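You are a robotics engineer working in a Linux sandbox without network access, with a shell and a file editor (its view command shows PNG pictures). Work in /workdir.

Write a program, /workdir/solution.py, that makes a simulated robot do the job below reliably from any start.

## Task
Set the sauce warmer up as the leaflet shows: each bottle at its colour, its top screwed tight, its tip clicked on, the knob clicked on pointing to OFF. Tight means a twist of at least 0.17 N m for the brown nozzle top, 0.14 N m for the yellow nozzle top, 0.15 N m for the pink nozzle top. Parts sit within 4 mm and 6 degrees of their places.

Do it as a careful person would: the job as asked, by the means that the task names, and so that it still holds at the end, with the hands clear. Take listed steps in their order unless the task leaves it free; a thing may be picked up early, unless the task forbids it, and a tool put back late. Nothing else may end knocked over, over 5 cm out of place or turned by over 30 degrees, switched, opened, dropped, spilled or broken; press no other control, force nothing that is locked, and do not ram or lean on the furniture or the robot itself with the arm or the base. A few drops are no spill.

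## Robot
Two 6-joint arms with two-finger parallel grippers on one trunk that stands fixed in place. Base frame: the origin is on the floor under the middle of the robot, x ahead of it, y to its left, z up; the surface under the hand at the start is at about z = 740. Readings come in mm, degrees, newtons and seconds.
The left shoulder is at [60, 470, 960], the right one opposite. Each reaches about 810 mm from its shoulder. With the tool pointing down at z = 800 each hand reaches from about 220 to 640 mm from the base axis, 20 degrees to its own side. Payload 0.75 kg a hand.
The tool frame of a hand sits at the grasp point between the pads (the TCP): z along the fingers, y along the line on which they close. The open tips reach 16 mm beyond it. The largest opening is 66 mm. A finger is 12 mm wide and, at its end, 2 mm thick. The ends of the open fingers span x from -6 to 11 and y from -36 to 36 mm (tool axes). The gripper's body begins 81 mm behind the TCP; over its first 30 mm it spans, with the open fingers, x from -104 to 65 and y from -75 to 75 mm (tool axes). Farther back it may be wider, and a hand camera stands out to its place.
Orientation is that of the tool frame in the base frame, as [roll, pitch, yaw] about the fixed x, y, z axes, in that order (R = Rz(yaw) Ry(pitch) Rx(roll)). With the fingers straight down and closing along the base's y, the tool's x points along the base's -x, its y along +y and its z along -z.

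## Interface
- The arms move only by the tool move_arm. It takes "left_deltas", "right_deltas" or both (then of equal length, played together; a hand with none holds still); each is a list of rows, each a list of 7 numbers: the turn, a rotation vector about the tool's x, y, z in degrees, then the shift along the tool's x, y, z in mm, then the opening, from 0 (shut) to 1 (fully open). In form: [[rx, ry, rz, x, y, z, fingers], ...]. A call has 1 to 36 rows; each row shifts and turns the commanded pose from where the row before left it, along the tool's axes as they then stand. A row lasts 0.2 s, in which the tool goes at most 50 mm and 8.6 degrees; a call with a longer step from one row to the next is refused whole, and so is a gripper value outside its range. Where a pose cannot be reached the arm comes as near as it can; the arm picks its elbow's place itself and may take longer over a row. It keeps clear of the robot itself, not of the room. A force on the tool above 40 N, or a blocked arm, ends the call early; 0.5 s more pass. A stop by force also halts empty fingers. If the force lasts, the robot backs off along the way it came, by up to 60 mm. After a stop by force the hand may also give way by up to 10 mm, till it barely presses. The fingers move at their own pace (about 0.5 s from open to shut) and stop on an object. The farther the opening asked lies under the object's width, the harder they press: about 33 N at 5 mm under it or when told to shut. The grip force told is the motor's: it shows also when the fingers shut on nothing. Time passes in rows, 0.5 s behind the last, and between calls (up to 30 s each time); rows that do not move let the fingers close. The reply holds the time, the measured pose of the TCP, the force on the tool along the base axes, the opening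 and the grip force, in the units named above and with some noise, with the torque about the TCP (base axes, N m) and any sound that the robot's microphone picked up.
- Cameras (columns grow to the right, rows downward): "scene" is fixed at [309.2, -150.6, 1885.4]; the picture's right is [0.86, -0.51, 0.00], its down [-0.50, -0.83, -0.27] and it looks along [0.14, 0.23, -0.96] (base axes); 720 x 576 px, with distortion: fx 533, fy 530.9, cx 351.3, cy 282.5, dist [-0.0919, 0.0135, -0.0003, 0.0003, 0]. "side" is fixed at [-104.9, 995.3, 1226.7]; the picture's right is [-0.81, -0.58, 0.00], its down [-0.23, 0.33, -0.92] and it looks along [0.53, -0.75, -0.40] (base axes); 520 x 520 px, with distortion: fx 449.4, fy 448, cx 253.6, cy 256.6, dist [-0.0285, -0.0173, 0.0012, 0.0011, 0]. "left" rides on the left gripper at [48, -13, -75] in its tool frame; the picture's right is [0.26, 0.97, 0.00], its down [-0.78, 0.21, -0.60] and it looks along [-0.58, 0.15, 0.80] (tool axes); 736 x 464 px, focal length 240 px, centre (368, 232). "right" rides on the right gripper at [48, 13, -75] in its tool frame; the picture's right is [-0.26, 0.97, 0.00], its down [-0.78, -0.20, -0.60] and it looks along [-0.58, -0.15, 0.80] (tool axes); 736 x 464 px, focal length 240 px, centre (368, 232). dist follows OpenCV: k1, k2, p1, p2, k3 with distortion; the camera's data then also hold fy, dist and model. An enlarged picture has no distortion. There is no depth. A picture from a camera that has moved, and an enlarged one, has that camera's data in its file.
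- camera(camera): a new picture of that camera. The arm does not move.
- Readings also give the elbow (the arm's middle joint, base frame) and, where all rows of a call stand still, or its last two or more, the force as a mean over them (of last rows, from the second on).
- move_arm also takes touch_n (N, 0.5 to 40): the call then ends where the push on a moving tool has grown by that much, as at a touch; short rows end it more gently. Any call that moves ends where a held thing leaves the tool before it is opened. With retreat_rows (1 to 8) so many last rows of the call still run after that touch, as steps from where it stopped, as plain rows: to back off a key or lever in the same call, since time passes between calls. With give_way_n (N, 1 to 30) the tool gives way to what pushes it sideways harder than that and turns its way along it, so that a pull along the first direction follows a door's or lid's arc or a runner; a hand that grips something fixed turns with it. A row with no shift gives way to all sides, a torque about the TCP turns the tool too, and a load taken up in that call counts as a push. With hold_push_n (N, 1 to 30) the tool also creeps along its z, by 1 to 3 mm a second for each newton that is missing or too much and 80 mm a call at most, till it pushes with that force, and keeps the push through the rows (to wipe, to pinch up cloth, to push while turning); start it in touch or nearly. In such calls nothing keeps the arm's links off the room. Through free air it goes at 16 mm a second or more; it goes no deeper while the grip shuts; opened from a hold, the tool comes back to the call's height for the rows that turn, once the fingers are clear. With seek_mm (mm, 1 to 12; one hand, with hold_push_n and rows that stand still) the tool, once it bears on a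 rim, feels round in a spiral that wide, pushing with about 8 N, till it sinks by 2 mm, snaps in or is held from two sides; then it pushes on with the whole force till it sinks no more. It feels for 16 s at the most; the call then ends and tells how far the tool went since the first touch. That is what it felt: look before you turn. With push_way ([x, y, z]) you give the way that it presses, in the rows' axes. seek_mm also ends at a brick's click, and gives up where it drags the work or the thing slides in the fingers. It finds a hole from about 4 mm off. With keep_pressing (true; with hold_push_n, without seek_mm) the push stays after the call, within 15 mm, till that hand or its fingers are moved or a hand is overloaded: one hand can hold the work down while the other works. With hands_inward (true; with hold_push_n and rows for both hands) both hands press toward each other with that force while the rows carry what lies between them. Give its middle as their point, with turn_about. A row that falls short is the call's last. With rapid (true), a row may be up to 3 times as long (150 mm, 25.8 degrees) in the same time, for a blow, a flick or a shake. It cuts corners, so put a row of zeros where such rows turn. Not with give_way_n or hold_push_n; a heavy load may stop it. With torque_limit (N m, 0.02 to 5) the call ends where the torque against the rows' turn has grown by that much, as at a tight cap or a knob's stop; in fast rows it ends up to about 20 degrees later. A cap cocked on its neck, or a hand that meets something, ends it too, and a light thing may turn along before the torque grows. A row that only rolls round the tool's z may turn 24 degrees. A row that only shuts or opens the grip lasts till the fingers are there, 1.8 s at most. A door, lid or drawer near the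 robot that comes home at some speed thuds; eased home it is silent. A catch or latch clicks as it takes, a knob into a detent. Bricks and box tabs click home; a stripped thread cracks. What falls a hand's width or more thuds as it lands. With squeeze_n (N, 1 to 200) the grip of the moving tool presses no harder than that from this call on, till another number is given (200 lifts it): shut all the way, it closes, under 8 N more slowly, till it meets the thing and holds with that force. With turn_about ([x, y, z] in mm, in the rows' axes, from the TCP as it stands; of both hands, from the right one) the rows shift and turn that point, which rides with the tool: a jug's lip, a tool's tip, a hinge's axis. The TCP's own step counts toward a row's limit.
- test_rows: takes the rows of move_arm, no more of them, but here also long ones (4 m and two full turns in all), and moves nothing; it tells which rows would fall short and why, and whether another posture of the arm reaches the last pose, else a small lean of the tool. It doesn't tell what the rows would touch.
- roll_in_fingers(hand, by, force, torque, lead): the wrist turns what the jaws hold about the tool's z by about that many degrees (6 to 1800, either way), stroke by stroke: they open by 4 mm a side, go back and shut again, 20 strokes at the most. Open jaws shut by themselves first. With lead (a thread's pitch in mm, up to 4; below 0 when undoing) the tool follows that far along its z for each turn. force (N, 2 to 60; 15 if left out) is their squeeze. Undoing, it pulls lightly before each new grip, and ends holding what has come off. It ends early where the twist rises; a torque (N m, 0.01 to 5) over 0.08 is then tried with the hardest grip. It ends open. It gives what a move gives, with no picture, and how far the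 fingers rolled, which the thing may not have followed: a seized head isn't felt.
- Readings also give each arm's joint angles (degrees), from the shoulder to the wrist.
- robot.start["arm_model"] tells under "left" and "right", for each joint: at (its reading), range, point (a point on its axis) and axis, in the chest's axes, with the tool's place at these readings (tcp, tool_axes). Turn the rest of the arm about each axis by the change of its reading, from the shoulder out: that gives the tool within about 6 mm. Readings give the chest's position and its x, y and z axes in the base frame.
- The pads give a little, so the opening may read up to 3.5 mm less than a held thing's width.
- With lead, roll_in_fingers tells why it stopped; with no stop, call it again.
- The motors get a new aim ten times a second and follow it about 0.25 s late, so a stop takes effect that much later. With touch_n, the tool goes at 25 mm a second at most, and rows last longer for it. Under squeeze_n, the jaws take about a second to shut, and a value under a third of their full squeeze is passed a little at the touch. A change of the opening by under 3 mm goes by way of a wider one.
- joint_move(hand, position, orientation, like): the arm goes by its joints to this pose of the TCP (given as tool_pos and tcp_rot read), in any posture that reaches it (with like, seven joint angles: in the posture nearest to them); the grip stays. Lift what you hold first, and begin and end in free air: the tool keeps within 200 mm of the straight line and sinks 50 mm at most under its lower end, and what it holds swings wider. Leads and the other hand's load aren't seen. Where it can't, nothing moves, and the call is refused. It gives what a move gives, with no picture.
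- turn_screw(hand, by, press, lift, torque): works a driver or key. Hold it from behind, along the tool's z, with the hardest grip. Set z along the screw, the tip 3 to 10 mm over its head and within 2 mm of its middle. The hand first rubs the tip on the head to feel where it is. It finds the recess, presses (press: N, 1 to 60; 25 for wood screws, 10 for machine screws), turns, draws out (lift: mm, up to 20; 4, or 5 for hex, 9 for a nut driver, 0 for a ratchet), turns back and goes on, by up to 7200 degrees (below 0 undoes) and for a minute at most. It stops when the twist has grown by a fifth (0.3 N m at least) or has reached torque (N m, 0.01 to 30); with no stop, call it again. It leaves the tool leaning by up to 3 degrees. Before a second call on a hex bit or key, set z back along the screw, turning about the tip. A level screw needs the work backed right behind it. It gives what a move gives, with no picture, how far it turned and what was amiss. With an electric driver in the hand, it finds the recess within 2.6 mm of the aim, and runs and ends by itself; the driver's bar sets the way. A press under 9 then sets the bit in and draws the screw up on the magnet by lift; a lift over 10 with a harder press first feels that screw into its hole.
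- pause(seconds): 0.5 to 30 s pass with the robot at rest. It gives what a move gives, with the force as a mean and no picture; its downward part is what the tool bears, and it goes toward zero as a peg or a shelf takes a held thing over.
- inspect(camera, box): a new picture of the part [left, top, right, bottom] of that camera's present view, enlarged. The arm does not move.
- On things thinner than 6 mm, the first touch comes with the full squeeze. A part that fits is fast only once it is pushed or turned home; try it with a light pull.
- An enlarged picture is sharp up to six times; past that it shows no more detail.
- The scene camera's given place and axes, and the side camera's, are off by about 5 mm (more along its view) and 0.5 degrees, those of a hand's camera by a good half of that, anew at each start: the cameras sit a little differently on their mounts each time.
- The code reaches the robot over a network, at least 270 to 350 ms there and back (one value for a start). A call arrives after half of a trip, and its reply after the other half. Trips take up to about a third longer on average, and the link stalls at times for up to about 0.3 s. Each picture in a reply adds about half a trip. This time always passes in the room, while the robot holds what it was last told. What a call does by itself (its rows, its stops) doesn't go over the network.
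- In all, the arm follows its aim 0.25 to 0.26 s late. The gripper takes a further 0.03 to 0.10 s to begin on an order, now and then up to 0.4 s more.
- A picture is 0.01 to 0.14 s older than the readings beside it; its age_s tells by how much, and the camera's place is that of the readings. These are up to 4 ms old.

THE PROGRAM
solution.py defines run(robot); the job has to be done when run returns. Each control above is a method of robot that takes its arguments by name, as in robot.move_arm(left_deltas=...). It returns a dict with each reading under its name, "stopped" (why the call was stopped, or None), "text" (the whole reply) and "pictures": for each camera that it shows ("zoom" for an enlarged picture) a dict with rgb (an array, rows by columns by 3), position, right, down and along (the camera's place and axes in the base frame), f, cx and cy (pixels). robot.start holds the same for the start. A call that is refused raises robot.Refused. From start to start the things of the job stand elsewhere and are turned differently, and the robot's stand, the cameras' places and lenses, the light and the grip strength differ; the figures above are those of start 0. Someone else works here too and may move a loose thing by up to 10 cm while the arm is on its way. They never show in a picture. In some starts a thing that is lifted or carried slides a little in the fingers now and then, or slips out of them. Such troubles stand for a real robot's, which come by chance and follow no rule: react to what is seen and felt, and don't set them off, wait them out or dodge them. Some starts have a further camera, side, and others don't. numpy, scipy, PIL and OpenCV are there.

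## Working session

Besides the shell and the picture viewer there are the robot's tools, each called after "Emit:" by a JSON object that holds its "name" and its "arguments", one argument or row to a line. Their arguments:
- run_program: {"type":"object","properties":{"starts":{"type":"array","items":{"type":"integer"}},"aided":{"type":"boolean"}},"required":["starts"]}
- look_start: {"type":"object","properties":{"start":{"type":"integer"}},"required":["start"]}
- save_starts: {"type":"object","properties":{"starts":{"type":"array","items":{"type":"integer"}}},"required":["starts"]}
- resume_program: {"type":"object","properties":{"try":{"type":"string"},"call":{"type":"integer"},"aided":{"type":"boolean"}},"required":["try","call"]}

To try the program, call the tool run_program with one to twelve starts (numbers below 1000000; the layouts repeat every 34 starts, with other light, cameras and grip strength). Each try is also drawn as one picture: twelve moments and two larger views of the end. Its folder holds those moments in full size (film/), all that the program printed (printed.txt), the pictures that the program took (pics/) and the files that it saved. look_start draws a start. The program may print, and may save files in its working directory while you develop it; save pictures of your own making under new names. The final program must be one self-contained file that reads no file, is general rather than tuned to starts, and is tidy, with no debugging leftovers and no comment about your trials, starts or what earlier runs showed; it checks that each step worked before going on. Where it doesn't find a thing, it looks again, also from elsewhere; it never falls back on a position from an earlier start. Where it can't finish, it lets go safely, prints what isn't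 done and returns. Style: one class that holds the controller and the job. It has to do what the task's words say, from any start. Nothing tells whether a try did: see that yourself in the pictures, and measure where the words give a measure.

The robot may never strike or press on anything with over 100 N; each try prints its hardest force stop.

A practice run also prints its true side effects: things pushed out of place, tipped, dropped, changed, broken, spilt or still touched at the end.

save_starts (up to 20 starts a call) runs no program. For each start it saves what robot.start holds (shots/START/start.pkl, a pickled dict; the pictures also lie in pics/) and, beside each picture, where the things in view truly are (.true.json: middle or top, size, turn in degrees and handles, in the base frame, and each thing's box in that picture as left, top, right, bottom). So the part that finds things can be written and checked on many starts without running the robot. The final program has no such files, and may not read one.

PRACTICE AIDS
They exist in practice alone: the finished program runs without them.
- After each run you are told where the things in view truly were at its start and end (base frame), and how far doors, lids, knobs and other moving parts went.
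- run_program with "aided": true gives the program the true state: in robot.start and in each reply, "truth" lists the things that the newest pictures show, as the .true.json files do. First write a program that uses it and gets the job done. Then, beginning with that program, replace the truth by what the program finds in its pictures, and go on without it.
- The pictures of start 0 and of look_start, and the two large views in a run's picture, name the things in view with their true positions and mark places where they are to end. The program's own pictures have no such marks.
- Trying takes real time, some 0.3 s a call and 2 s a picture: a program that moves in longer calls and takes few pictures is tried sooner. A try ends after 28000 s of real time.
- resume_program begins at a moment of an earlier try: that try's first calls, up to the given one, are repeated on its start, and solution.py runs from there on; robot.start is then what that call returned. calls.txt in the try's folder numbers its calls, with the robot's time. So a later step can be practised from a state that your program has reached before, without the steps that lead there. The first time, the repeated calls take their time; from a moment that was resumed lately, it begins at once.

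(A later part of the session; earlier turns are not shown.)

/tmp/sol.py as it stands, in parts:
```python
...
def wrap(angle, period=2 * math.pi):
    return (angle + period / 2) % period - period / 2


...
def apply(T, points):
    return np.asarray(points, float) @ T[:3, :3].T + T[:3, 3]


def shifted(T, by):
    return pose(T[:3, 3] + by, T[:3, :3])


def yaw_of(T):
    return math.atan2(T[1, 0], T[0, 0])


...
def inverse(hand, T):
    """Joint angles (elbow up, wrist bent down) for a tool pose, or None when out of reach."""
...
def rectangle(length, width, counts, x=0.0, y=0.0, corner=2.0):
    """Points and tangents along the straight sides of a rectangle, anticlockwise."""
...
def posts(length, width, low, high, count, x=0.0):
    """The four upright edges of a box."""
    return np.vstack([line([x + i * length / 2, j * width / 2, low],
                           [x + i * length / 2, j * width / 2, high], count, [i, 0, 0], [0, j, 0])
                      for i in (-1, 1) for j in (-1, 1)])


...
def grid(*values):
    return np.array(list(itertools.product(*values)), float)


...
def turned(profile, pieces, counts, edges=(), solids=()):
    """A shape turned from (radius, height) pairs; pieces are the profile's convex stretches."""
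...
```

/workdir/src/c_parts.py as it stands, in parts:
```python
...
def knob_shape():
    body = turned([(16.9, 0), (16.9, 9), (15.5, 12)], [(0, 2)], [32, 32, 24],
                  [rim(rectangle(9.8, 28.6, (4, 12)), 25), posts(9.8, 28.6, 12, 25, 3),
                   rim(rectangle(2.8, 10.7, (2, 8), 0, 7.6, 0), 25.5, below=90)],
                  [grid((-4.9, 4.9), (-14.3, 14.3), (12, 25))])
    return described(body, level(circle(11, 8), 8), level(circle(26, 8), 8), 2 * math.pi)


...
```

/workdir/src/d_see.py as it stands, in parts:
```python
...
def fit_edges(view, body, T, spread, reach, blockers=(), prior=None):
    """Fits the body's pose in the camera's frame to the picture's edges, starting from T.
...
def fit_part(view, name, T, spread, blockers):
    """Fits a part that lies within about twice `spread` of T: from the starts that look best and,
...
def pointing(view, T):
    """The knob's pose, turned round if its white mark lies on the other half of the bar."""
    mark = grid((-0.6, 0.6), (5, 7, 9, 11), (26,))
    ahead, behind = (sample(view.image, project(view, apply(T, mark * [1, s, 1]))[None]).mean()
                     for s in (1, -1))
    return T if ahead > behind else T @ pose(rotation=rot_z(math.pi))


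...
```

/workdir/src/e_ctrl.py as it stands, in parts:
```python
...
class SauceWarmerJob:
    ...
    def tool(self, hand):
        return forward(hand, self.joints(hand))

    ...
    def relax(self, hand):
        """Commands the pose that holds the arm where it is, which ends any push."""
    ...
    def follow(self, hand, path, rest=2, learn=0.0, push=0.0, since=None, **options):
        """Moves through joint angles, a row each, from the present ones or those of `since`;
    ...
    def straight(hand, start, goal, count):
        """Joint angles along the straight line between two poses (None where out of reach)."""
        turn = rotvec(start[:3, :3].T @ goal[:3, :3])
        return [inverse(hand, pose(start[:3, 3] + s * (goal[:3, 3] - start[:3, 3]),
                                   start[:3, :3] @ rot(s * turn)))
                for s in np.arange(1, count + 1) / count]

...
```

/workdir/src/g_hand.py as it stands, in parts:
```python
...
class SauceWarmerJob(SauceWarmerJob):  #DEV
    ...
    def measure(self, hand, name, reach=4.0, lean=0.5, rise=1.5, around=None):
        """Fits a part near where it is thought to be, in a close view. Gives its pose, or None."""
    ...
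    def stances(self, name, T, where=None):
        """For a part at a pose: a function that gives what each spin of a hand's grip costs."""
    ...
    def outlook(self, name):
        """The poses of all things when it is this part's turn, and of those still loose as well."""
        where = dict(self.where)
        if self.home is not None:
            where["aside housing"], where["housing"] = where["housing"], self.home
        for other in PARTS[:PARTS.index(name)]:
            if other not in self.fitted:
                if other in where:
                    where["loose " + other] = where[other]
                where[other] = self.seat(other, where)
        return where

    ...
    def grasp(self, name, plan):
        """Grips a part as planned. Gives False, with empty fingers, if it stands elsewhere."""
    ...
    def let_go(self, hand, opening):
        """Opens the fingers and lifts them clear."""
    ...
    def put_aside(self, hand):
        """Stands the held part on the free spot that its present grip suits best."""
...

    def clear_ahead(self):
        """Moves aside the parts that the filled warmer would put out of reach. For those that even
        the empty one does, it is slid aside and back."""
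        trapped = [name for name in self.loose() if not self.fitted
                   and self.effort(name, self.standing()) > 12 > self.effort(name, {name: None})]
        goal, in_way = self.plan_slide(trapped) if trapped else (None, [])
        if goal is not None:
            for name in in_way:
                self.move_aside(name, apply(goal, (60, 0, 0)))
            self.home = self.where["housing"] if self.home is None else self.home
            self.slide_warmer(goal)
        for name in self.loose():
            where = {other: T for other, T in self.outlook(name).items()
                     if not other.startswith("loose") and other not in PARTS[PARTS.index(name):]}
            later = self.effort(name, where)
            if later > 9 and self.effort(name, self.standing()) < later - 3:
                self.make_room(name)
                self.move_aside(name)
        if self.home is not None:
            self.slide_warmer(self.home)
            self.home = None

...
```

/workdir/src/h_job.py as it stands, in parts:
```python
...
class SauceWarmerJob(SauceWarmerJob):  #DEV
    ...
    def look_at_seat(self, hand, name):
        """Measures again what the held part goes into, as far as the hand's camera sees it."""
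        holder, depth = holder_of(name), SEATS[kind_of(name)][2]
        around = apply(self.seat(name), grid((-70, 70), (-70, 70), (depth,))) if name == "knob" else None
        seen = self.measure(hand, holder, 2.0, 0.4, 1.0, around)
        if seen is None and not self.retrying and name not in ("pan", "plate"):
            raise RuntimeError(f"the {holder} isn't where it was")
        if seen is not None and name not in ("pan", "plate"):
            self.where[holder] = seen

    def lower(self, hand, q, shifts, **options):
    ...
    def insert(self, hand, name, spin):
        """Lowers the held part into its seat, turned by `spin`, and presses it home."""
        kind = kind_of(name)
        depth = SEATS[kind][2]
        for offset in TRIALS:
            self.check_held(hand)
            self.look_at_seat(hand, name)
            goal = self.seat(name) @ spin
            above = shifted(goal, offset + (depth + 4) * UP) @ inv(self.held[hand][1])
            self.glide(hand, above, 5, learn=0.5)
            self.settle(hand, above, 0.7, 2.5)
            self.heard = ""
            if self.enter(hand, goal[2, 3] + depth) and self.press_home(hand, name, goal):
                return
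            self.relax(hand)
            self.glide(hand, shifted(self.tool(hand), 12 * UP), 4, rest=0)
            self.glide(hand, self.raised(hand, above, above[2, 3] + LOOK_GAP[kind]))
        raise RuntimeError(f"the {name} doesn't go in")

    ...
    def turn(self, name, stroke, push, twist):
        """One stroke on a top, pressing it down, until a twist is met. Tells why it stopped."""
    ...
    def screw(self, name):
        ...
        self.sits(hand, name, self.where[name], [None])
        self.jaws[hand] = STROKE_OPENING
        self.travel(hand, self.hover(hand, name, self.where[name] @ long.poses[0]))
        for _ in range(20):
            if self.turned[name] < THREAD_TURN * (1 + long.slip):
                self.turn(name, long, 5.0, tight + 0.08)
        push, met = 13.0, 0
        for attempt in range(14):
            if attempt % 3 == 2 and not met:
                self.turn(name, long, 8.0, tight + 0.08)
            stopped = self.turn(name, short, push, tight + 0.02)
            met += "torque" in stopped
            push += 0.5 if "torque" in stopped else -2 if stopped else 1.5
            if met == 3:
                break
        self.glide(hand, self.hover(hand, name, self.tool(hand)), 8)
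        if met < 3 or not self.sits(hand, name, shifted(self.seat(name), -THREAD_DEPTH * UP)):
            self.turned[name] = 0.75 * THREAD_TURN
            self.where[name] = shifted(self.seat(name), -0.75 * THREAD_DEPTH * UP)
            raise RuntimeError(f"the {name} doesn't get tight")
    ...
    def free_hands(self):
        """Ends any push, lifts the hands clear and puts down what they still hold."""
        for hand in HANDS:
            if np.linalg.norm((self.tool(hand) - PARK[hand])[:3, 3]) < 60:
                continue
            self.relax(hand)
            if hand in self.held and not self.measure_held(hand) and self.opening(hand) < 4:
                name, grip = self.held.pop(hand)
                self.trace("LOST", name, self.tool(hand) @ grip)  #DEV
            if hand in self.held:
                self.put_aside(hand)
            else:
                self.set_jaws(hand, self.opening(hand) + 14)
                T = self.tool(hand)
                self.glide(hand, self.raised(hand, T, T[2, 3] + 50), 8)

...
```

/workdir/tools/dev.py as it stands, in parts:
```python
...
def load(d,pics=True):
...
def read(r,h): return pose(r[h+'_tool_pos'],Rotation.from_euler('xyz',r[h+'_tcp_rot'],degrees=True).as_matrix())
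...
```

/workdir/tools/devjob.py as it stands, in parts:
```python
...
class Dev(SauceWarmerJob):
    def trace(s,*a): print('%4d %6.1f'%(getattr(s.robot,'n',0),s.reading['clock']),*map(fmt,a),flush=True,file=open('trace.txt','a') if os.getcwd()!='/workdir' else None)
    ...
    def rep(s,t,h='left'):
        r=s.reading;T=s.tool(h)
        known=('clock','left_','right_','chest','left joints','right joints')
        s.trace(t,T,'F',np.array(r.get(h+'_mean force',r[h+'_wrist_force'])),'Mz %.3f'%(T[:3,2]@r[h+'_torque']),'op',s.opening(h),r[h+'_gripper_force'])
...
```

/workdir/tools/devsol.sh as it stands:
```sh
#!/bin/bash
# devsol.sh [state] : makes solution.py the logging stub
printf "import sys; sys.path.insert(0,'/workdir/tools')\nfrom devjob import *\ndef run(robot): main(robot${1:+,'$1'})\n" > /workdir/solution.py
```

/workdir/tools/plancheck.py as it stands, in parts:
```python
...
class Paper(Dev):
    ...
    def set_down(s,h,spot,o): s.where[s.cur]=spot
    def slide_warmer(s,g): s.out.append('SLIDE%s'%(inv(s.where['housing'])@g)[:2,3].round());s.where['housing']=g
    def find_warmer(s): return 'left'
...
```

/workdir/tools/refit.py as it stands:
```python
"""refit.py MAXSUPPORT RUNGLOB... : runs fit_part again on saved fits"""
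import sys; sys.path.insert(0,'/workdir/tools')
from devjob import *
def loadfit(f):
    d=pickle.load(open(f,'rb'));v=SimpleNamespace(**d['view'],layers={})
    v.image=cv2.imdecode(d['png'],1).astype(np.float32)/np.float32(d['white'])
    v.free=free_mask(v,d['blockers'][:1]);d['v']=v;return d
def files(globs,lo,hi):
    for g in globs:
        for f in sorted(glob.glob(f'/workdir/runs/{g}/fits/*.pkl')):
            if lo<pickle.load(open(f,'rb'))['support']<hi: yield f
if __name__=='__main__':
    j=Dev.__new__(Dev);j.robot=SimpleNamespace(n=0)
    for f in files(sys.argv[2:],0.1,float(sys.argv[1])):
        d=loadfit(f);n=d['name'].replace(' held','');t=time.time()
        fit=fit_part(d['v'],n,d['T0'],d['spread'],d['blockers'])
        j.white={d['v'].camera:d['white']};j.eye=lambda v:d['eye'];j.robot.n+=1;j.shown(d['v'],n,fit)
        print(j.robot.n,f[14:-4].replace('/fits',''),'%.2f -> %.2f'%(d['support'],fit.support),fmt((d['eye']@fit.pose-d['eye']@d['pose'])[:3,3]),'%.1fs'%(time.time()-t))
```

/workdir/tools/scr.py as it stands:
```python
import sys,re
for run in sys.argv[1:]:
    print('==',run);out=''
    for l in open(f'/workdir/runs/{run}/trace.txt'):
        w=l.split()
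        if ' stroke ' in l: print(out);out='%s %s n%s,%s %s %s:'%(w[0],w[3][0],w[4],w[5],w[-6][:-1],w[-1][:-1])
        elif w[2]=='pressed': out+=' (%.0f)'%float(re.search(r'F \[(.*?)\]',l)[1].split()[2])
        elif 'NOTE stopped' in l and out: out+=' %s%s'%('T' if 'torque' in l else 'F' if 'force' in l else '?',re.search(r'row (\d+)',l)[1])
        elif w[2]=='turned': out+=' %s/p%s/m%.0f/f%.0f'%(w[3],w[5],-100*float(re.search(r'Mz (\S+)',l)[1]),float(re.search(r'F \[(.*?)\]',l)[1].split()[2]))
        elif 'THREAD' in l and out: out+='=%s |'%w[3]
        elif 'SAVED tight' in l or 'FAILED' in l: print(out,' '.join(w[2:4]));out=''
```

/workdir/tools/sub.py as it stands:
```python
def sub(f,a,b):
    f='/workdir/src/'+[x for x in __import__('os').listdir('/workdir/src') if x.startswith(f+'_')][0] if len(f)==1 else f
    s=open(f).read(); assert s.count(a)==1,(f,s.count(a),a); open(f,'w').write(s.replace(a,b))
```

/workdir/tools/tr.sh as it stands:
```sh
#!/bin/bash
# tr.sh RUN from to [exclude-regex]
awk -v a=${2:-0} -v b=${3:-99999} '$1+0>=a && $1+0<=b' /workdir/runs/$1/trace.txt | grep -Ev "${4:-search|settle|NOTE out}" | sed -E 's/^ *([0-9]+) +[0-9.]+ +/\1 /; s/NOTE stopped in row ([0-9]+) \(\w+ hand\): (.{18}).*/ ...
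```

View /workdir/view/m.png

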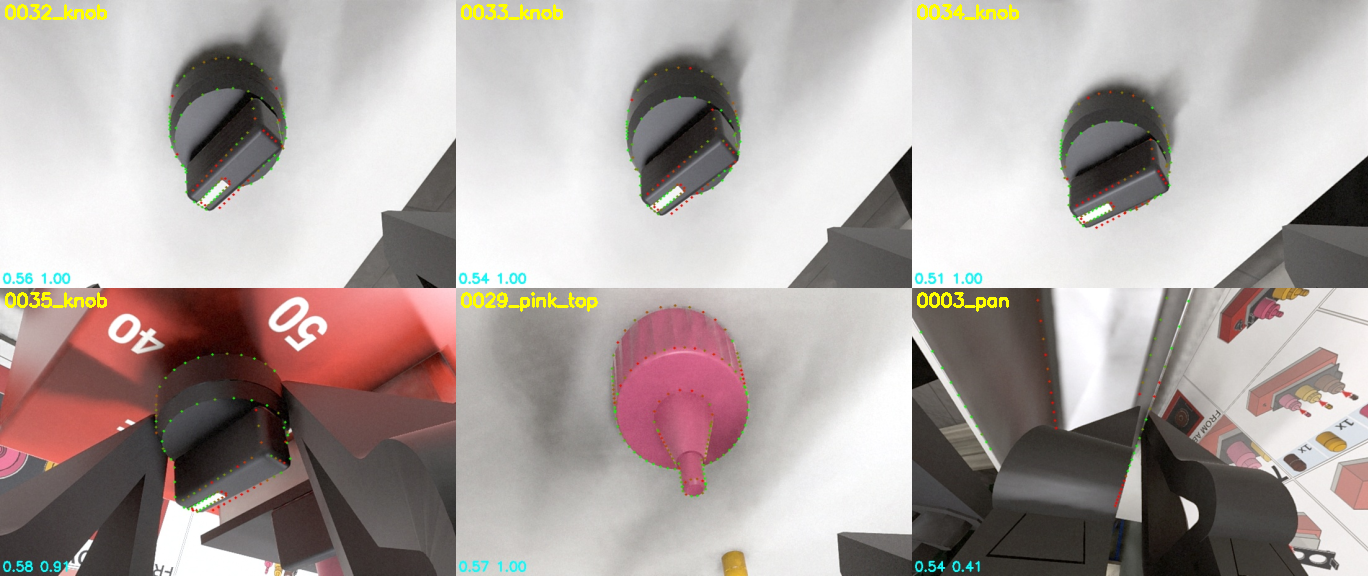

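```bash
cd /workdir && cat > /tmp/k.py <<'E'
import sys; sys.path.insert(0,'/workdir/tools')
from refit import *
def knob(w,l,h,mw,ml,my,mz,r0,z1,r2,z2):
    return turned([(r0, 0), (r0, z1), (r2, z2)], [(0, 2)], [32, 32, 24],
                  [rim(rectangle(w, l, (4, 12),corner=1.5), h), posts(w, l, 12, h, 3),
                   rim(rectangle(mw, ml, (2, 8), 0, my, 0), mz, below=90)],
                  [grid((-w/2, w/2), (-l/2, l/2), (12, h))])
D=[loadfit(f) for f in sorted(glob.glob('/workdir/runs/02[47]_*/fits/*knob*.pkl'))]
for d in D: d['pose']=fit_part(d['v'],'knob',d['pose'],d['spread'],d['blockers']).pose; d['pose']=pointing(d['v'],d['pose'])
print(len(D))
def score(x):
    b=knob(*x);return np.mean([fit_edges(d['v'],b,d['pose'],d['spread'],1,d['blockers']).support for d in D])
x=np.array([9.8,28.6,25,2.8,10.7,7.6,25.5,16.9,9,15.5,12]);s=score(x);print(s)
for st in (0.8,0.5,0.3,0.3):
    for i in range(len(x)):
        for sg in (-1,1):
            for _ in range(3):
                y=x.copy();y[i]+=sg*st;t=score(y)
                if t>s+0.001: x,s=y,t
                else: break
    print(x.round(2).tolist(),s,flush=True)
E
time python3 /tmp/k.py; python3 - <<'E'
import sys; sys.path.insert(0,'/workdir/tools')
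from devjob import *
for r in ('024_start2','024_start30','024_start5','027_start7','027_start12'):
    T={}
    for n,k,x in load('/workdir/runs/'+r,False):
        for t in x.get('truth',[]): T[t['name']]=t
    print(r,T['thermostat knob']['yaw']-T['warmer housing']['yaw'],T['thermostat knob']['size'],[l.split()[-1] for l in open(f'/workdir/runs/{r}/trace.txt') if 'seated knob' in l])
E
```

```text
40
0.6601306592390073
[9.8, 28.6, 24.2, 2.8, 9.1, 7.6, 25.5, 16.9, 8.2, 15.5, 12.0] 0.6949922792321843
[9.8, 28.6, 24.2, 2.8, 9.1, 7.6, 25.5, 16.9, 8.7, 15.5, 12.0] 0.6974057131762669
[9.8, 28.3, 24.2, 2.8, 9.1, 7.6, 25.5, 16.9, 8.7, 15.5, 12.0] 0.7018272187602566
[9.8, 28.3, 24.2, 2.8, 9.1, 7.6, 25.5, 16.9, 8.7, 15.5, 12.0] 0.7018272187602566
024_start2 0.0 [34.0, 34.0, 26.0] ['-0.51', '-2.69']
024_start30 -3.0 [34.0, 34.0, 26.0] ['0.05', '-4.82']
024_start5 0.0 [34.0, 34.0, 26.0] ['-0.20', '-1.69']
027_start7 -3.0 [34.0, 34.0, 26.0] ['0.41', '-4.58']
027_start12 -3.0 [34.0, 34.0, 26.0] ['-0.66', '-3.65']
real	0m56.618s
user	0m56.109s
sys	0m0.229s
```

```bash
cd /workdir && cat > /tmp/k2.py <<'E'
exec(open('/tmp/k.py').read().split('D=[')[0])
rows=[]
for r in ('024_start2','024_start30','024_start5','027_start7','027_start12'):
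    L=load('/workdir/runs/'+r,False)
    for f in sorted(glob.glob(f'/workdir/runs/{r}/fits/*knob*.pkl')):
        n=int(os.path.basename(f)[:4]);T={t['name']:t for t in L[n][2].get('truth',[])}
        if 'thermostat knob' not in T: continue
        d=loadfit(f);d['pose']=pointing(d['v'],fit_part(d['v'],'knob',d['pose'],d['spread'],d['blockers']).pose);d['true']=T['thermostat knob']['yaw'];d['f']=f[14:-4];rows.append(d)
pickle.dump(rows,open('/tmp/knobs.pkl','wb'))
for d in rows:
    o=[]
    for x in ([9.8,28.6,25,2.8,10.7,7.6,25.5,16.9,9,15.5,12],[9.8, 28.3, 24.2, 2.8, 9.1, 7.6, 25.5, 16.9, 8.7, 15.5, 12.0],[9, 28, 24.6, 2.8, 10, 7.6, 25.5, 16.9, 8.7, 15.5, 12.0]):
        fit=fit_edges(d['v'],knob(*x),d['pose'],d['spread'],1.5,d['blockers']);o.append('%5.1f(%.2f)'%(wrap(yaw_of(d['eye']@fit.pose)-d['true']*DEG)/DEG,fit.support))
    e=inv(d['pose'])[:3,3]
    print('%-36s'%d['f'],d['v'].camera[0],'%5.0f'%d['true'],'az %4.0f el %.0f'%(math.atan2(e[1],e[0])/DEG,math.asin(e[2]/np.linalg.norm(e))/DEG),*o)
E
python3 /tmp/k2.py
```

```text
024_start2/fits/0645_knob            l   -80 az  -85 el 57  -0.0(0.79)  -0.1(0.80)  -0.0(0.63)
024_start2/fits/0651_knob_held       l   -80 az  -83 el 45   1.0(0.71)   0.8(0.74)   0.4(0.65)
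024_start2/fits/0653_knob_held       l   -90 az  -82 el 45   0.3(0.69)   0.2(0.73)   0.1(0.68)
024_start2/fits/0658_knob_held       l   -90 az  -82 el 45   0.2(0.63)   0.3(0.68)  -0.4(0.67)
024_start2/fits/0660_knob_held       l   -91 az  -82 el 45   0.8(0.62)   0.7(0.69)  -0.3(0.65)
024_start2/fits/0662_knob_held       l   -90 az  -82 el 45   0.1(0.67)   0.0(0.69)  -0.9(0.62)
024_start2/fits/0669_knob            l   -90 az  -82 el 57  -0.3(0.75)  -0.5(0.71)  -0.5(0.60)
024_start2/fits/0681_knob            l   -90 az -126 el 56  -2.5(0.63)  -1.8(0.67)  -1.9(0.64)
024_start30/fits/1166_knob           r   -64 az  -52 el 48   3.2(0.61)   1.8(0.68)   0.6(0.66)
024_start30/fits/1173_knob_held      r   -64 az  -52 el 29   3.1(0.65)   2.8(0.63)   1.8(0.68)
024_start30/fits/1175_knob_held      r   -91 az  -52 el 30   3.1(0.63)   2.8(0.65)   0.4(0.70)
024_start30/fits/1181_knob_held      r   -91 az  -52 el 29   2.4(0.61)   2.1(0.64)   0.2(0.67)
024_start30/fits/1188_knob           r   -91 az  -52 el 46   2.6(0.64)   1.2(0.71)   0.6(0.73)
024_start30/fits/1201_knob           l   -91 az -122 el 56  -2.4(0.68)  -0.8(0.73)  -1.5(0.66)
024_start5/fits/0848_knob            r   172 az   88 el 54   0.8(0.82)   0.8(0.77)  -0.4(0.69)
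024_start5/fits/0851_knob            l   172 az  -81 el 58   1.1(0.81)   0.9(0.79)   0.9(0.70)
024_start5/fits/0861_knob_held       l   172 az  -80 el 47   1.2(0.79)   1.0(0.82)   0.8(0.71)
024_start5/fits/0863_knob_held       l   -98 az  -80 el 47   0.6(0.77)   0.5(0.76)   0.4(0.70)
024_start5/fits/0872_knob_held       l   -98 az  -80 el 46   0.9(0.71)   0.8(0.72)  -0.2(0.66)
024_start5/fits/0879_knob            l   -98 az  -80 el 57   0.5(0.80)   0.5(0.80)   0.1(0.69)
024_start5/fits/0891_knob            l   -98 az -126 el 65  -1.2(0.65)  -0.8(0.72)  -1.0(0.69)
027_start7/fits/0700_knob            l    74 az  119 el 72  -0.7(0.73)  -0.2(0.75)  -0.1(0.71)
027_start7/fits/0708_knob_held       l    74 az  106 el 64  -0.9(0.66)  -0.5(0.66)  -0.1(0.67)
027_start7/fits/0710_knob_held       l   -29 az  106 el 65  -0.5(0.72)  -0.2(0.73)   0.2(0.68)
027_start7/fits/0719_knob            r   -29 az  -43 el 59   1.9(0.57)   0.6(0.68)   2.1(0.55)
027_start7/fits/0725_knob            r   -29 az  -77 el 59  41.3(0.40)  41.3(0.40)  41.5(0.39)
027_start7/fits/0731_knob            r   -29 az  -30 el 57   1.8(0.54)   0.2(0.62)   1.5(0.53)
027_start7/fits/0740_knob_held       r   -29 az  -41 el 41   2.6(0.64)   1.3(0.72)   0.5(0.67)
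027_start7/fits/0742_knob_held       r   -90 az  -41 el 41   2.3(0.61)   1.3(0.67)   1.2(0.66)
027_start7/fits/0749_knob_held       r   -91 az  -42 el 42   3.1(0.58)   2.4(0.65)   2.4(0.66)
027_start7/fits/0751_knob_held       r   -91 az  -42 el 41   3.6(0.61)   2.7(0.67)   2.1(0.65)
027_start7/fits/0758_knob            r   -91 az  -43 el 57   3.4(0.63)   1.6(0.72)   1.5(0.70)
027_start7/fits/0771_knob            l   -91 az -127 el 57  -1.7(0.64)  -0.9(0.69)  -0.9(0.68)
027_start12/fits/0728_knob           l    73 az  -21 el 67   1.9(0.63)   0.9(0.71)   0.0(0.68)
027_start12/fits/0733_knob_held      l    73 az  -19 el 57   3.9(0.57)   2.0(0.65)   1.6(0.66)
027_start12/fits/0735_knob_held      l   -96 az  -20 el 56   3.7(0.60)   1.1(0.71)   1.5(0.69)
027_start12/fits/0739_knob_held      l   -98 az  -19 el 57   1.9(0.70)   1.5(0.68)   0.3(0.64)
027_start12/fits/0741_knob_held      l   -98 az  -20 el 57   3.1(0.58)   1.2(0.65)   1.4(0.63)
027_start12/fits/0748_knob           l   -98 az  -20 el 67   2.3(0.62)   0.6(0.73)   0.6(0.71)
027_start12/fits/0760_knob           l   -98 az -111 el 68  -0.9(0.73)  -0.5(0.74)  -0.5(0.73)
```

```bash
cd /workdir && cat > /tmp/k3.py <<'E'
exec(open('/tmp/k.py').read().split('D=[')[0])
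D=[d for d in pickle.load(open('/tmp/knobs.pkl','rb')) if '0725' not in d['f']]
def score(x,v=0):
    b=knob(*x);F=[fit_edges(d['v'],b,d['pose'],d['spread'],1.5,d['blockers']) for d in D]
    e=np.array([wrap(yaw_of(d['eye']@f.pose)-d['true']*DEG)/DEG for d,f in zip(D,F)]);s=np.array([f.support for f in F])
    if v: print(x.round(2).tolist(),s.mean().round(3),s.min().round(2),e.mean().round(2),e.std().round(2),abs(e).max().round(1),flush=True)
    return s.mean()-0.06*np.sqrt(np.mean(e**2))
x=np.array([9.4, 28.2, 24.3, 2.8, 9.3, 7.6, 25.5, 16.9, 8.7, 15.5, 12.0]);s=score(x,1)
for st in (0.5,0.3,0.2,0.2):
    for i in range(len(x)):
        for sg in (-1,1):
            for _ in range(3):
                y=x.copy();y[i]+=sg*st;t=score(y)
                if t>s+0.001: x,s=y,t
                else: break
    score(x,1)
E
python3 /tmp/k3.py
```

```text
[9.4, 28.2, 24.3, 2.8, 9.3, 7.6, 25.5, 16.9, 8.7, 15.5, 12.0] 0.684 0.6 0.63 1.01 2.4
[9.9, 27.2, 23.8, 2.8, 9.3, 7.6, 25.5, 16.9, 8.2, 15.5, 12.0] 0.709 0.59 0.36 0.66 1.9
[9.9, 26.6, 23.8, 2.8, 9.3, 7.6, 25.5, 16.9, 8.5, 15.5, 12.0] 0.709 0.57 0.15 0.5 1.6
[9.9, 26.6, 23.8, 2.8, 9.3, 7.6, 25.5, 16.9, 8.5, 15.5, 12.0] 0.709 0.57 0.15 0.5 1.6
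[9.9, 26.6, 23.8, 2.8, 9.3, 7.6, 25.5, 16.9, 8.5, 15.5, 12.0] 0.709 0.57 0.15 0.5 1.6
```

```bash
cd /workdir && cat > /tmp/e.py <<'E'
import sys; sys.path.insert(0,'/workdir/tools')
from sub import sub
sub('c','''[(16.9, 0), (16.9, 9), (15.5, 12)], [(0, 2)], [32, 32, 24],
                  [rim(rectangle(9.8, 28.6, (4, 12)), 25), posts(9.8, 28.6, 12, 25, 3),
                   rim(rectangle(2.8, 10.7, (2, 8), 0, 7.6, 0), 25.5, below=90)],
                  [grid((-4.9, 4.9), (-14.3, 14.3), (12, 25))])''','''[(16.9, 0), (16.9, 8.5), (15.5, 12)], [(0, 2)], [32, 32, 24],
                  [rim(rectangle(9.9, 26.6, (4, 12), corner=1.5), 23.8), posts(9.9, 26.6, 12, 23.8, 3),
                   rim(rectangle(2.8, 9.3, (2, 8), 0, 7.6, 0), 25.5, below=90)],
                  [grid((-4.95, 4.95), (-13.3, 13.3), (12, 23.8))])''')
s=open('/workdir/src/g_hand.py').read()
a=s.index('    def slide_warmer');b=s.index('    def clear_ahead')
s=s[:a]+'''    def drag(self, hand, T):
        """Draws the held housing until the tool is at T, bearing some of its weight. The joints
        give, so the aim goes as far beyond T as the tool falls short."""
        aim, beyond = self.tool(hand), T
        for _ in range(5):
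            path = self.straight(hand, aim, beyond, int(np.linalg.norm((beyond - aim)[:3, 3]) / 3) + 1)
            path = [q for q in path if q is not None]
            if not path or self.follow(hand, path, push=-9, since=inverse(hand, aim)):
                return
            miss = (T - self.tool(hand))[:3, 3] * (1, 1, 0)
            self.rep(f"slid {miss}", hand)  #DEV
            if np.linalg.norm(miss) < 4:
                return
            aim, beyond = beyond, shifted(beyond, miss)

    def slide_warmer(self, goal):
        """Slides the empty housing over the table by its wall; tells whether it got to the goal."""
        corners = SHAPES["housing"].corners
        for _ in range(5):
            self.trace("slide", self.where["housing"], goal)  #DEV
            if np.abs(apply(self.where["housing"], corners) - apply(goal, corners)).max() < 15:
                return True
            plan = self.plan("housing", *(self.stances("housing", T) for T in (self.where["housing"], goal)))
            if plan.cost < np.inf and self.grasp("housing", plan):
                self.drag(plan.hand, goal @ plan.take)
                self.relax(plan.hand)
                self.let_go(plan.hand, plan.grip.opening)
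                self.find_warmer()
        return False

'''+s[b:]
open('/workdir/src/g_hand.py','w').write(s)
sub('g','''        if self.home is not None:
            self.slide_warmer(self.home)
            self.home = None
''','''        if self.home is not None and not self.slide_warmer(self.home):
            print("Not done: the warmer isn't quite back where it stood.")
        self.home = None
''')
sub('h','''            if hand in self.held:
                self.put_aside(hand)
''','''            if "housing" not in self.where and hand in self.held:
                self.let_go(hand, GRIPS["housing"][0].opening)
            elif hand in self.held:
                self.put_aside(hand)
''')
sub('h','''            stopped = self.turn(name, short, push, tight + 0.02)
''','''            stopped = self.turn(name, short, push, tight + np.interp(attempt, (2, 5), (0.08, 0.02)))
''')
sub('h','''            if attempt % 3 == 2 and not met:
''','''            if attempt in (5, 7, 9, 11) and not met:
''')
sub('h','''        seen = self.measure(hand, holder, 2.0, 0.4, 1.0, around)
        if seen is None and not self.retrying and name not in ("pan", "plate"):
            raise RuntimeError(f"the {holder} isn't where it was")
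        if seen is not None and name not in ("pan", "plate"):
            self.where[holder] = seen
''','''        seen = self.measure(hand, holder, 2.5, 0.4, 1.0, around)
        if seen is not None:
            self.where[holder] = seen
        elif not self.retrying:
            raise RuntimeError(f"the {holder} isn't where it was")
''')
sub('h','''            self.look_at_seat(hand, name)
''','''            if name not in ("pan", "plate"):
                self.look_at_seat(hand, name)
''')
sub('/workdir/tools/plancheck.py',"s.where['housing']=g","s.where['housing']=g;return True")
E
python3 /tmp/e.py; tools/devsol.sh; tools/tr.sh 027_start8 88 106 | head -20
```

```text
90 measure housing 0.84 0.66 <416.1 91.8 740.0 y-89.0 t0.4> [-0.90 0.32 -0.79] 
90 slide <416.1 91.8 740.0 y-89.0 t0.4> <399.9 80.8 739.9 y-92.3 t0.1>
92 measure housing 0.40 0.56 <425.4 86.6 740.0 y-88.9 t0.5> [9.4 -5.1 0.0] 
96 slide <430.1 9.8 740.0 y-89.1 t0.0> <399.9 80.8 739.9 y-92.3 t0.1>
98 measure housing 0.69 0.54 <431.9 11.9 740.8 y-88.9 t0.1> [1.8 2.1 0.8] 
105 shut 24.30 24.20 [0.72 -0.41 -1.14]
106 slid <343.1 62.5 820.0 y86.2 t0.9> F [15.0 -26.9 -6.5] Mz 0.198 op 24.30
```

Emit:
{"name": "run_program", "arguments": {
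  "starts": [8,10,31,18,11],
  "aided": true
}}

```text
start 8: the program ran to its end; ended at 1523 s after 751 calls; force stops 8, the hardest at 40 N; side effects: none; picture: runs/028_start8/film.png
truly, at the start (base frame, mm): warmer housing middle [479.0, 76.0, 788.0], turned -93.0 degrees; water pan middle [541.0, 451.0, 782.0], turned -89.0 degrees; bottle plate middle [338.0, 378.0, 757.0], turned -57.0 degrees; brown squeeze bottle middle [566.0, -348.0, 814.0], turned 30.0 degrees; yellow squeeze bottle middle [546.0, -133.0, 814.0], turned -87.0 degrees; pink squeeze bottle middle [603.0, -222.0, 814.0], turned -75.0 degrees; brown nozzle top middle [303.0, -53.0, 761.0], turned -27.0 degrees; brown tip cap middle [582.0, 22.0, 749.0], turned -143.0 degrees; yellow nozzle top middle [443.0, -215.0, 761.0], turned 101.0 degrees; yellow tip cap middle [335.0, -111.0, 749.0], turned 79.0 degrees; pink nozzle top middle [336.0, -289.0, 761.0], turned 150.0 degrees; pink tip cap middle [311.0, -198.0, 749.0], turned -51.0 degrees; thermostat knob middle [276.0, 49.0, 753.0], turned -18.0 degrees; leaflet middle [717.0, 107.0, 873.0], turned -91.0 degrees
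truly, at the end (base frame, mm): warmer housing middle [477.0, 76.0, 788.0], turned -92.0 degrees; water pan middle [483.0, 108.0, 802.0], turned -93.0 degrees; bottle plate middle [482.0, 109.0, 851.0], turned -93.0 degrees; brown squeeze bottle middle [486.0, 179.0, 838.0], turned 121.0 degrees; yellow squeeze bottle middle [482.0, 108.0, 838.0], turned 114.0 degrees; pink squeeze bottle middle [478.0, 39.0, 838.0], turned -3.0 degrees; brown nozzle top middle [486.0, 179.0, 921.0], turned 55.0 degrees; brown tip cap middle [582.0, 22.0, 749.0], turned -143.0 degrees; yellow nozzle top middle [482.0, 108.0, 921.0], turned -128.0 degrees; yellow tip cap middle [482.0, 108.0, 942.0], turned 92.0 degrees; pink nozzle top middle [478.0, 39.0, 921.0], turned 121.0 degrees; pink tip cap middle [478.0, 39.0, 942.0], turned -24.0 degrees; thermostat knob middle [276.0, 49.0, 753.0], turned -18.0 degrees
Trouble: no hand can get at the brown tip or its place.
Trouble: no hand can get at the brown tip or its place.
Trouble: no hand can get at the brown tip or its place.
Trouble: no hand can get at the brown tip or its place.
Not done: the brown tip isn't fitted.
Not done: the knob isn't fitted.
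fitted 10 real 1370 cpu 68

start 10: the program ran to its end; ended at 1704 s after 852 calls; force stops 13, the hardest at 40 N; side effects: none; picture: runs/028_start10/film.png
truly, at the start (base frame, mm): warmer housing middle [470.0, 40.0, 788.0], turned -90.0 degrees; water pan middle [536.0, 371.0, 782.0], turned -97.0 degrees; bottle plate middle [348.0, 344.0, 757.0], turned -101.0 degrees; brown squeeze bottle middle [583.0, -344.0, 814.0], turned 144.0 degrees; yellow squeeze bottle middle [529.0, -193.0, 814.0], turned 172.0 degrees; pink squeeze bottle middle [640.0, -256.0, 814.0], turned -124.0 degrees; brown nozzle top middle [317.0, -82.0, 761.0], turned -63.0 degrees; brown tip cap middle [299.0, -399.0, 749.0], turned -76.0 degrees; yellow nozzle top middle [380.0, -293.0, 761.0], turned 63.0 degrees; yellow tip cap middle [366.0, -225.0, 749.0], turned 61.0 degrees; pink nozzle top middle [396.0, -380.0, 761.0], turned 154.0 degrees; pink tip cap middle [592.0, 39.0, 749.0], turned -109.0 degrees; thermostat knob middle [376.0, -153.0, 753.0], turned -2.0 degrees
truly, at the end (base frame, mm): warmer housing middle [469.0, 41.0, 788.0], turned -90.0 degrees; water pan middle [474.0, 72.0, 802.0], turned -90.0 degrees; bottle plate middle [474.0, 71.0, 851.0], turned -90.0 degrees; brown squeeze bottle middle [473.0, 143.0, 838.0], turned -144.0 degrees; yellow squeeze bottle middle [474.0, 72.0, 838.0], turned -172.0 degrees; pink squeeze bottle middle [476.0, 1.0, 838.0], turned -85.0 degrees; brown nozzle top middle [473.0, 143.0, 921.0], turned 1.0 degrees; brown tip cap middle [473.0, 143.0, 942.0], turned -75.0 degrees; yellow nozzle top middle [474.0, 72.0, 921.0], turned 174.0 degrees; yellow tip cap middle [474.0, 72.0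, 942.0], turned 61.0 degrees; pink nozzle top middle [476.0, 1.0, 921.0], turned -162.0 degrees; pink tip cap middle [592.0, 39.0, 749.0], turned -109.0 degrees; thermostat knob middle [376.0, -153.0, 753.0], turned -2.0 degrees
Trouble: no hand can get at the pink tip or its place.
Trouble: no hand can get at the pink tip or its place.
Trouble: no hand can get at the pink tip or its place.
Trouble: no hand can get at the pink tip or its place.
Not done: the pink tip isn't fitted.
Not done: the knob isn't fitted.
fitted 10 real 1527 cpu 68

start 31: the program ran to its end; ended at 1738 s after 825 calls; force stops 6, the hardest at 40 N; side effects: none; picture: runs/028_start31/film.png
truly, at the start (base frame, mm): warmer housing middle [470.0, 90.0, 788.0], turned -90.0 degrees; water pan middle [584.0, 496.0, 782.0], turned -150.0 degrees; bottle plate middle [357.0, 467.0, 757.0], turned -101.0 degrees; brown squeeze bottle middle [604.0, -354.0, 814.0], turned 177.0 degrees; yellow squeeze bottle middle [571.0, -126.0, 814.0], turned -99.0 degrees; pink squeeze bottle middle [560.0, -242.0, 814.0], turned -89.0 degrees; brown nozzle top middle [317.0, -51.0, 761.0], turned -31.0 degrees; brown tip cap middle [565.0, 59.0, 749.0], turned 66.0 degrees; yellow nozzle top middle [418.0, -133.0, 761.0], turned -36.0 degrees; yellow tip cap middle [289.0, -186.0, 749.0], turned 170.0 degrees; pink nozzle top middle [392.0, -341.0, 761.0], turned -57.0 degrees; pink tip cap middle [578.0, -41.0, 749.0], turned -180.0 degrees; thermostat knob middle [312.0, 61.0, 753.0], turned 120.0 degrees; leaflet middle [723.0, 1.0, 873.0], turned -87.0 degrees
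truly, at the end (base frame, mm): warmer housing middle [465.0, 84.0, 788.0], turned -92.0 degrees; water pan middle [472.0, 115.0, 802.0], turned 88.0 degrees; bottle plate middle [471.0, 115.0, 851.0], turned -92.0 degrees; brown squeeze bottle middle [473.0, 186.0, 838.0], turned -37.0 degrees; yellow squeeze bottle middle [470.0, 114.0, 838.0], turned 56.0 degrees; pink squeeze bottle middle [467.0, 45.0, 839.0], turned -60.0 degrees; brown nozzle top middle [473.0, 187.0, 921.0], turned 16.0 degrees; brown tip cap middle [473.0, 187.0, 942.0], turned 78.0 degrees; yellow nozzle top middle [470.0, 114.0, 921.0], turned 17.0 degrees; yellow tip cap middle [470.0, 114.0, 942.0], turned -151.0 degrees; pink nozzle top middle [467.0, 45.0, 921.0], turned -118.0 degrees; pink tip cap middle [467.0, 45.0, 942.0], turned -62.0 degrees; thermostat knob middle [465.0, -35.0, 840.0], turned -92.0 degrees
fitted 12 real 1532 cpu 99

start 18: the program ran to its end; ended at 1637 s after 797 calls; force stops 4, the hardest at 40 N; side effects: none; picture: runs/028_start18/film.png
truly, at the start (base frame, mm): warmer housing middle [472.0, 107.0, 788.0], turned -89.0 degrees; water pan middle [536.0, 490.0, 782.0], turned 98.0 degrees; bottle plate middle [352.0, 420.0, 757.0], turned -71.0 degrees; brown squeeze bottle middle [484.0, -246.0, 814.0], turned -2.0 degrees; yellow squeeze bottle middle [526.0, -138.0, 814.0], turned -4.0 degrees; pink squeeze bottle middle [598.0, -236.0, 814.0], turned 130.0 degrees; brown nozzle top middle [349.0, -38.0, 761.0], turned 8.0 degrees; brown tip cap middle [362.0, 47.0, 749.0], turned 56.0 degrees; yellow nozzle top middle [390.0, -266.0, 761.0], turned -114.0 degrees; yellow tip cap middle [389.0, -101.0, 749.0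], turned -57.0 degrees; pink nozzle top middle [573.0, -346.0, 761.0], turned -108.0 degrees; pink tip cap middle [570.0, -28.0, 749.0], turned 30.0 degrees; thermostat knob middle [302.0, 60.0, 753.0], turned -100.0 degrees; leaflet middle [699.0, 39.0, 873.0], turned -88.0 degrees
truly, at the end (base frame, mm): warmer housing middle [469.0, 108.0, 788.0], turned -88.0 degrees; water pan middle [472.0, 140.0, 802.0], turned 92.0 degrees; bottle plate middle [471.0, 140.0, 851.0], turned -88.0 degrees; brown squeeze bottle middle [468.0, 212.0, 838.0], turned 161.0 degrees; yellow squeeze bottle middle [471.0, 139.0, 838.0], turned 173.0 degrees; pink squeeze bottle middle [472.0, 69.0, 838.0], turned -166.0 degrees; brown nozzle top middle [468.0, 212.0, 921.0], turned 53.0 degrees; brown tip cap middle [468.0, 212.0, 942.0], turned 29.0 degrees; yellow nozzle top middle [471.0, 139.0, 921.0], turned -11.0 degrees; yellow tip cap middle [471.0, 139.0, 942.0], turned -84.0 degrees; pink nozzle top middle [472.0, 69.0, 921.0], turned -23.0 degrees; pink tip cap middle [472.0, 69.0, 942.0], turned 62.0 degrees; thermostat knob middle [478.0, -11.0, 841.0], turned -88.0 degrees
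fitted 12 real 1465 cpu 93

start 11: the program ran to its end; ended at 1742 s after 834 calls; force stops 3, the hardest at 40 N; side effects: none; picture: runs/028_start11/film.png
truly, at the start (base frame, mm): warmer housing middle [543.0, 222.0, 788.0], turned -95.0 degrees; water pan middle [700.0, 567.0, 782.0], turned -17.0 degrees; bottle plate middle [475.0, 671.0, 757.0], turned -107.0 degrees; brown squeeze bottle middle [577.0, -278.0, 814.0], turned 156.0 degrees; yellow squeeze bottle middle [680.0, -48.0, 814.0], turned -38.0 degrees; pink squeeze bottle middle [573.0, 3.0, 814.0], turned -79.0 degrees; brown nozzle top middle [401.0, 62.0, 761.0], turned -122.0 degrees; brown tip cap middle [513.0, -3.0, 749.0], turned 158.0 degrees; yellow nozzle top middle [355.0, -39.0, 761.0], turned -58.0 degrees; yellow tip cap middle [332.0, -190.0, 749.0], turned -114.0 degrees; pink nozzle top middle [598.0, -121.0, 761.0], turned -172.0 degrees; pink tip cap middle [652.0, 152.0, 749.0], turned -44.0 degrees; thermostat knob middle [358.0, 146.0, 753.0], turned -117.0 degrees
truly, at the end (base frame, mm): warmer housing middle [541.0, 220.0, 788.0], turned -96.0 degrees; water pan middle [549.0, 252.0, 802.0], turned -96.0 degrees; bottle plate middle [548.0, 253.0, 851.0], turned -96.0 degrees; brown squeeze bottle middle [555.0, 323.0, 838.0], turned -19.0 degrees; yellow squeeze bottle middle [548.0, 252.0, 838.0], turned -139.0 degrees; pink squeeze bottle middle [540.0, 182.0, 838.0], turned 39.0 degrees; brown nozzle top middle [555.0, 323.0, 921.0], turned 9.0 degrees; brown tip cap middle [555.0, 323.0, 942.0], turned -129.0 degrees; yellow nozzle top middle [548.0, 252.0, 921.0], turned 98.0 degrees; yellow tip cap middle [548.0, 252.0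, 942.0], turned -29.0 degrees; pink nozzle top middle [540.0, 182.0, 921.0], turned -39.0 degrees; pink tip cap middle [540.0, 182.0, 942.0], turned -50.0 degrees; thermostat knob middle [535.0, 101.0, 840.0], turned -95.0 degrees
Trouble: the left arm was stopped in row 6 (left hand): the held thing left the tool; the commanded pose is now the measured one.
Trouble: the plate isn't seen in the left hand.
Trouble: the left arm was stopped in row 13 (left hand): the held thing left the tool; the commanded pose is now the measured one.
fitted 12 real 1490 cpu 109
```

```bash
cd /workdir; for s in 8 10; do echo == $s; tools/tr.sh 028_start$s 39 999 | grep -E "slid|aside|FAILED" | cut -c1-150 | head -16; done; for s in 8 10 31 18 11; do python3 tools/scr.py 028_start$s | sed -E 's/\([0-9-]+\) [0-9]+\/p5[^|]*\|//g; s/ [0-9]+\/p/ p/g; s/\/m[0-9-]+\/f[0-9-]+//g; s/ +/ /g' | grep -v "^ FAILED" | grep .; done
```

```text
== 8
40 aside brown top 1.77 left <0.8 -0.8 22.3 y135.0 t4.0> <350.0 600.0 740.0 y75.0 t0.0>
56 slide <480.3 78.0 739.7 y-92.3 t0.1> <400.3 81.1 739.7 y-92.3 t0.1>
68 slide <479.5 78.2 739.9 y-92.3 t0.2> <400.3 81.1 739.7 y-92.3 t0.1>
80 slide <479.9 78.1 739.6 y-92.2 t0.5> <400.3 81.1 739.7 y-92.3 t0.1>
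92 slide <480.0 78.1 739.3 y-92.3 t0.8> <400.3 81.1 739.7 y-92.3 t0.1>
104 slide <480.1 78.0 739.3 y-92.2 t1.1> <400.3 81.1 739.7 y-92.3 t0.1>
116 slide <480.5 77.9 739.1 y-92.3 t1.4> <480.3 78.0 739.7 y-92.3 t0.1>
731 FAILED fetch:369 < place:140 < assemble:257 < work:291 no hand can get at the brown tip or its place
736 FAILED fetch:369 < place:140 < assemble:257 < work:291 no hand can get at the brown tip or its place
741 FAILED fetch:369 < place:140 < assemble:257 < work:291 no hand can get at the brown tip or its place
746 FAILED fetch:369 < place:140 < assemble:257 < work:291 no hand can get at the brown tip or its place
== 10
40 aside brown top 2.92 left <-0.5 0.5 23.1 y135.0 t12.0> <350.0 640.0 740.0 y75.0 t0.0>
56 slide <470.5 36.0 740.1 y-90.5 t0.0> <410.5 36.6 740.1 y-90.5 t0.0>
68 slide <470.8 35.9 739.9 y-90.5 t0.0> <410.5 36.6 740.1 y-90.5 t0.0>
82 slide <470.6 35.9 739.9 y-90.5 t0.1> <410.5 36.6 740.1 y-90.5 t0.0>
95 slide <470.5 36.2 740.0 y-90.5 t0.0> <410.5 36.6 740.1 y-90.5 t0.0>
108 slide <470.8 35.9 740.0 y-90.5 t0.1> <410.5 36.6 740.1 y-90.5 t0.0>
120 slide <470.7 35.8 739.9 y-90.5 t0.2> <470.5 36.0 740.1 y-90.5 t0.0>
832 FAILED fetch:369 < place:140 < assemble:257 < work:291 no hand can get at the pink tip or its place
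837 FAILED fetch:369 < place:140 < assemble:257 < work:291 no hand can get at the pink tip or its place
842 FAILED fetch:369 < place:140 < assemble:257 < work:291 no hand can get at the pink tip or its place
847 FAILED fetch:369 < place:140 < assemble:257 < work:291 no hand can get at the pink tip or its place
== 028_start8
286 l n36,11 t0.0 t0.0:=0 | (27) p13=-13 | (31) p14=-10 | (31) p16=-10 | (36) T4 p18=-6 | (35) T3 p18=-6 | (31) T3 p18=-6 | SAVED tight
427 l n36,11 t0.0 t0.0:=0 | (32) T4 p13=-4 | F8 (1) p14=-5 | (21) p12=-4 | (17) T4 p13=-4 | (26) T3 p14=-4 | SAVED tight
543 l n16,11 t22.0 t12.0:=0 | (25) p13=-10 | (23) p14=-9 | (21) F3 p16=-9 | (21) T3 p14=-8 | (20) T3 p14=-7 | F8 (0) p15=-7 | (29) T3 p13=-7 | SAVED tight
== 028_start10
277 l n36,11 t0.0 t0.0:=0 | (24) p13=-7 | F8 (2) p14=-7 | (26) p12=-7 | (25) T10 p14=-7 | F8 (1) p14=-6 | (28) T4 p12=-7 | (32) T6 p13=-7 | SAVED tight
404 l n16,11 t8.0 t4.0:=0 | (26) F6 p13=-7 | (16) p11=-7 | (22) F7 p12=-7 | (22) p10=-7 | (21) T3 p12=-6 | (30) F3 p12=-6 | (29) T3 p10=-7 | (28) T3 p11=-6 | SAVED tight
576 r n12,11 t22.0 t16.0:=0 | (28) F5 p13=-8 | (26) p11=-8 | (26) p12=-8 | F8 (3) p14=-8 | (24) T4 p12=-7 | (29) F3 p12=-7 | (18) T3 p10=-6 | (27) T8 p11=-5 | SAVED tight
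== 028_start31
300 l n36,11 t0.0 t0.0:=0 | (26) p13=-13 | (29) p14=-8 | (28) p16=-7 | (34) T4 p18=-3 | (36) T4 p18=-4 | F8 (6) p18=-3 | (31) T3 p16=-3 | SAVED tight
446 l n36,11 t0.0 t0.0:=0 | (29) p13=-3 | (26) p14=0 | (24) T4 p16=1 | F8 (4) p16=1 | (25) T3 p14=1 | (35) T3 p15=1 | SAVED tight
569 l n16,11 t12.0 t8.0:=0 | (22) p13=-6 | F8 (6) p14=-6 | (17) p12=-6 | (17) T6 p14=-6 | (29) T6 p14=-6 | (28) F4 p15=-6 | (24) T7 p13=-6 | SAVED tight
== 028_start18
269 l n36,11 t0.0 t0.0:=0 | (20) p13=-12 | (28) p14=-8 | (26) p16=0 | (30) T6 p18=1 | (32) T3 p18=0 | (35) T3 p18=0 | SAVED tight
402 l n36,11 t0.0 t0.0:=0 | (26) p13=-9 | (26) p14=-3 | F8 (5) p16=-3 | (30) T3 p14=-1 | (29) T3 p14=0 | F8 (2) p15=0 | (26) T5 p13=-1 | SAVED tight
534 l n18,11 t8.0 t4.0:=0 | (27) p13=-11 | (18) p14=-9 | (29) T3 p16=-7 | (20) T4 p16=-6 | F8 (0) p17=-6 | F8 (1) p15=-6 | (24) T5 p13=-5 | SAVED tight
== 028_start11
358 l n36,11 t0.0 t0.0:=0 | (26) p13=-11 | (26) T4 p14=-9 | (29) T4 p15=-8 | (26) T3 p16=-7 | SAVED tight
457 l n36,11 t0.0 t0.0:=0 | (26) p13=-7 | (31) T4 p14=-1 | (28) T4 p15=0 | F8 (4) p16=0 | (24) T3 p14=0 | SAVED tight
585 l n36,11 t0.0 t0.0:=0 | (24) T9 p13=-4 | (26) T3 p14=0 | (23) F10 p14=0 | (26) p12=0 | F8 (1) p14=0 | (25) T4 p12=-1 | SAVED tight
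```

```bash
cd /workdir && tools/tr.sh 028_start11 0 999 "settle|NOTE out" | grep -B5 -A7 FAILED | cut -c1-140
```

```text
112 SAVED pan
112 plan plate 0.78 left True <-35.5 -2.0 20.7 y90.0 t0.0> <552.0 254.7 835.9 y85.1 t0.0>
114 measure plate 0.78 0.85 <471.3 674.2 740.7 y73.7 t0.0> [-0.74 0.18 0.71] 
119 shut 15.60 32.50 [-0.98 0.71 0.42]
120 STOP 6 the held thing lef
120 FAILED glide:144 < pick:214 < fetch:370 < place:140 < assemble:257 < work:291 the left arm was stopped in row 6 (left hand): the held th
120 SAVED failed120
122 held plate 0.73 0.74 [1.2 -0.8 21.0] [0.16 -0.60 -0.13] 0.00
124 held plate 0.04 0.74 [-0.22 -0.01 -0.13] [-0.23 -0.18 0.05] 0.00
124 FAILED check_held:48 < set_down:232 < put_aside:251 < free_hands:278 < work:290 the plate isn't seen in the left hand
124 SAVED failed124
126 held plate 0.05 0.74 [0.43 -0.20 0.53] [1.30 -0.09 -0.06] 0.00
126 LOST plate <437.0 578.7 763.6 y105.8 t0.6>
130 measure housing 0.84 0.49 <540.7 224.1 740.8 y-95.0 t0.4> [0.14 0.07 -0.37] 
158 search plate 0.50 <468.3 670.0 740.0 y73.0 t0.0>
158 plan plate 0.78 left True <-35.5 -2.0 20.7 y90.0 t0.0> <552.0 254.7 835.9 y85.1 t0.0>
160 measure plate 0.77 0.82 <468.6 674.4 740.7 y73.5 t0.0> [0.3 4.4 0.7] 
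163 shut 15.60 33.10 [-0.83 -0.45 0.19]
165 held plate 0.70 0.54 [0.44 0.10 -0.06] [-0.47 -0.09 0.08] 15.60
166 NOTE heard: thud stopped in row 13 (left hand): the held thing left the tool; the commanded pose is now the measured one
166 FAILED travel:258 < place:143 < assemble:257 < work:291 the left arm was stopped in row 13 (left hand): the held thing left the tool; th
166 SAVED failed166
168 held plate 0.08 0.58 [1.5 0.1 0.1] [-0.44 0.09 0.03] 0.00
168 LOST plate <549.4 532.9 874.2 y79.4 t1.5>
172 measure housing 0.76 0.53 <540.7 223.7 740.6 y-95.0 t0.2> [0.02 -0.37 -0.18] 
200 search plate 0.60 <565.0 570.0 740.0 y80.8 t0.0>
200 plan plate 0.69 left True <-35.5 -2.0 20.7 y90.0 t0.0> <552.0 254.7 835.9 y85.1 t0.0>
202 measure plate 0.75 0.81 <565.2 572.2 740.7 y81.2 t0.1> [0.2 2.2 0.7] 
```

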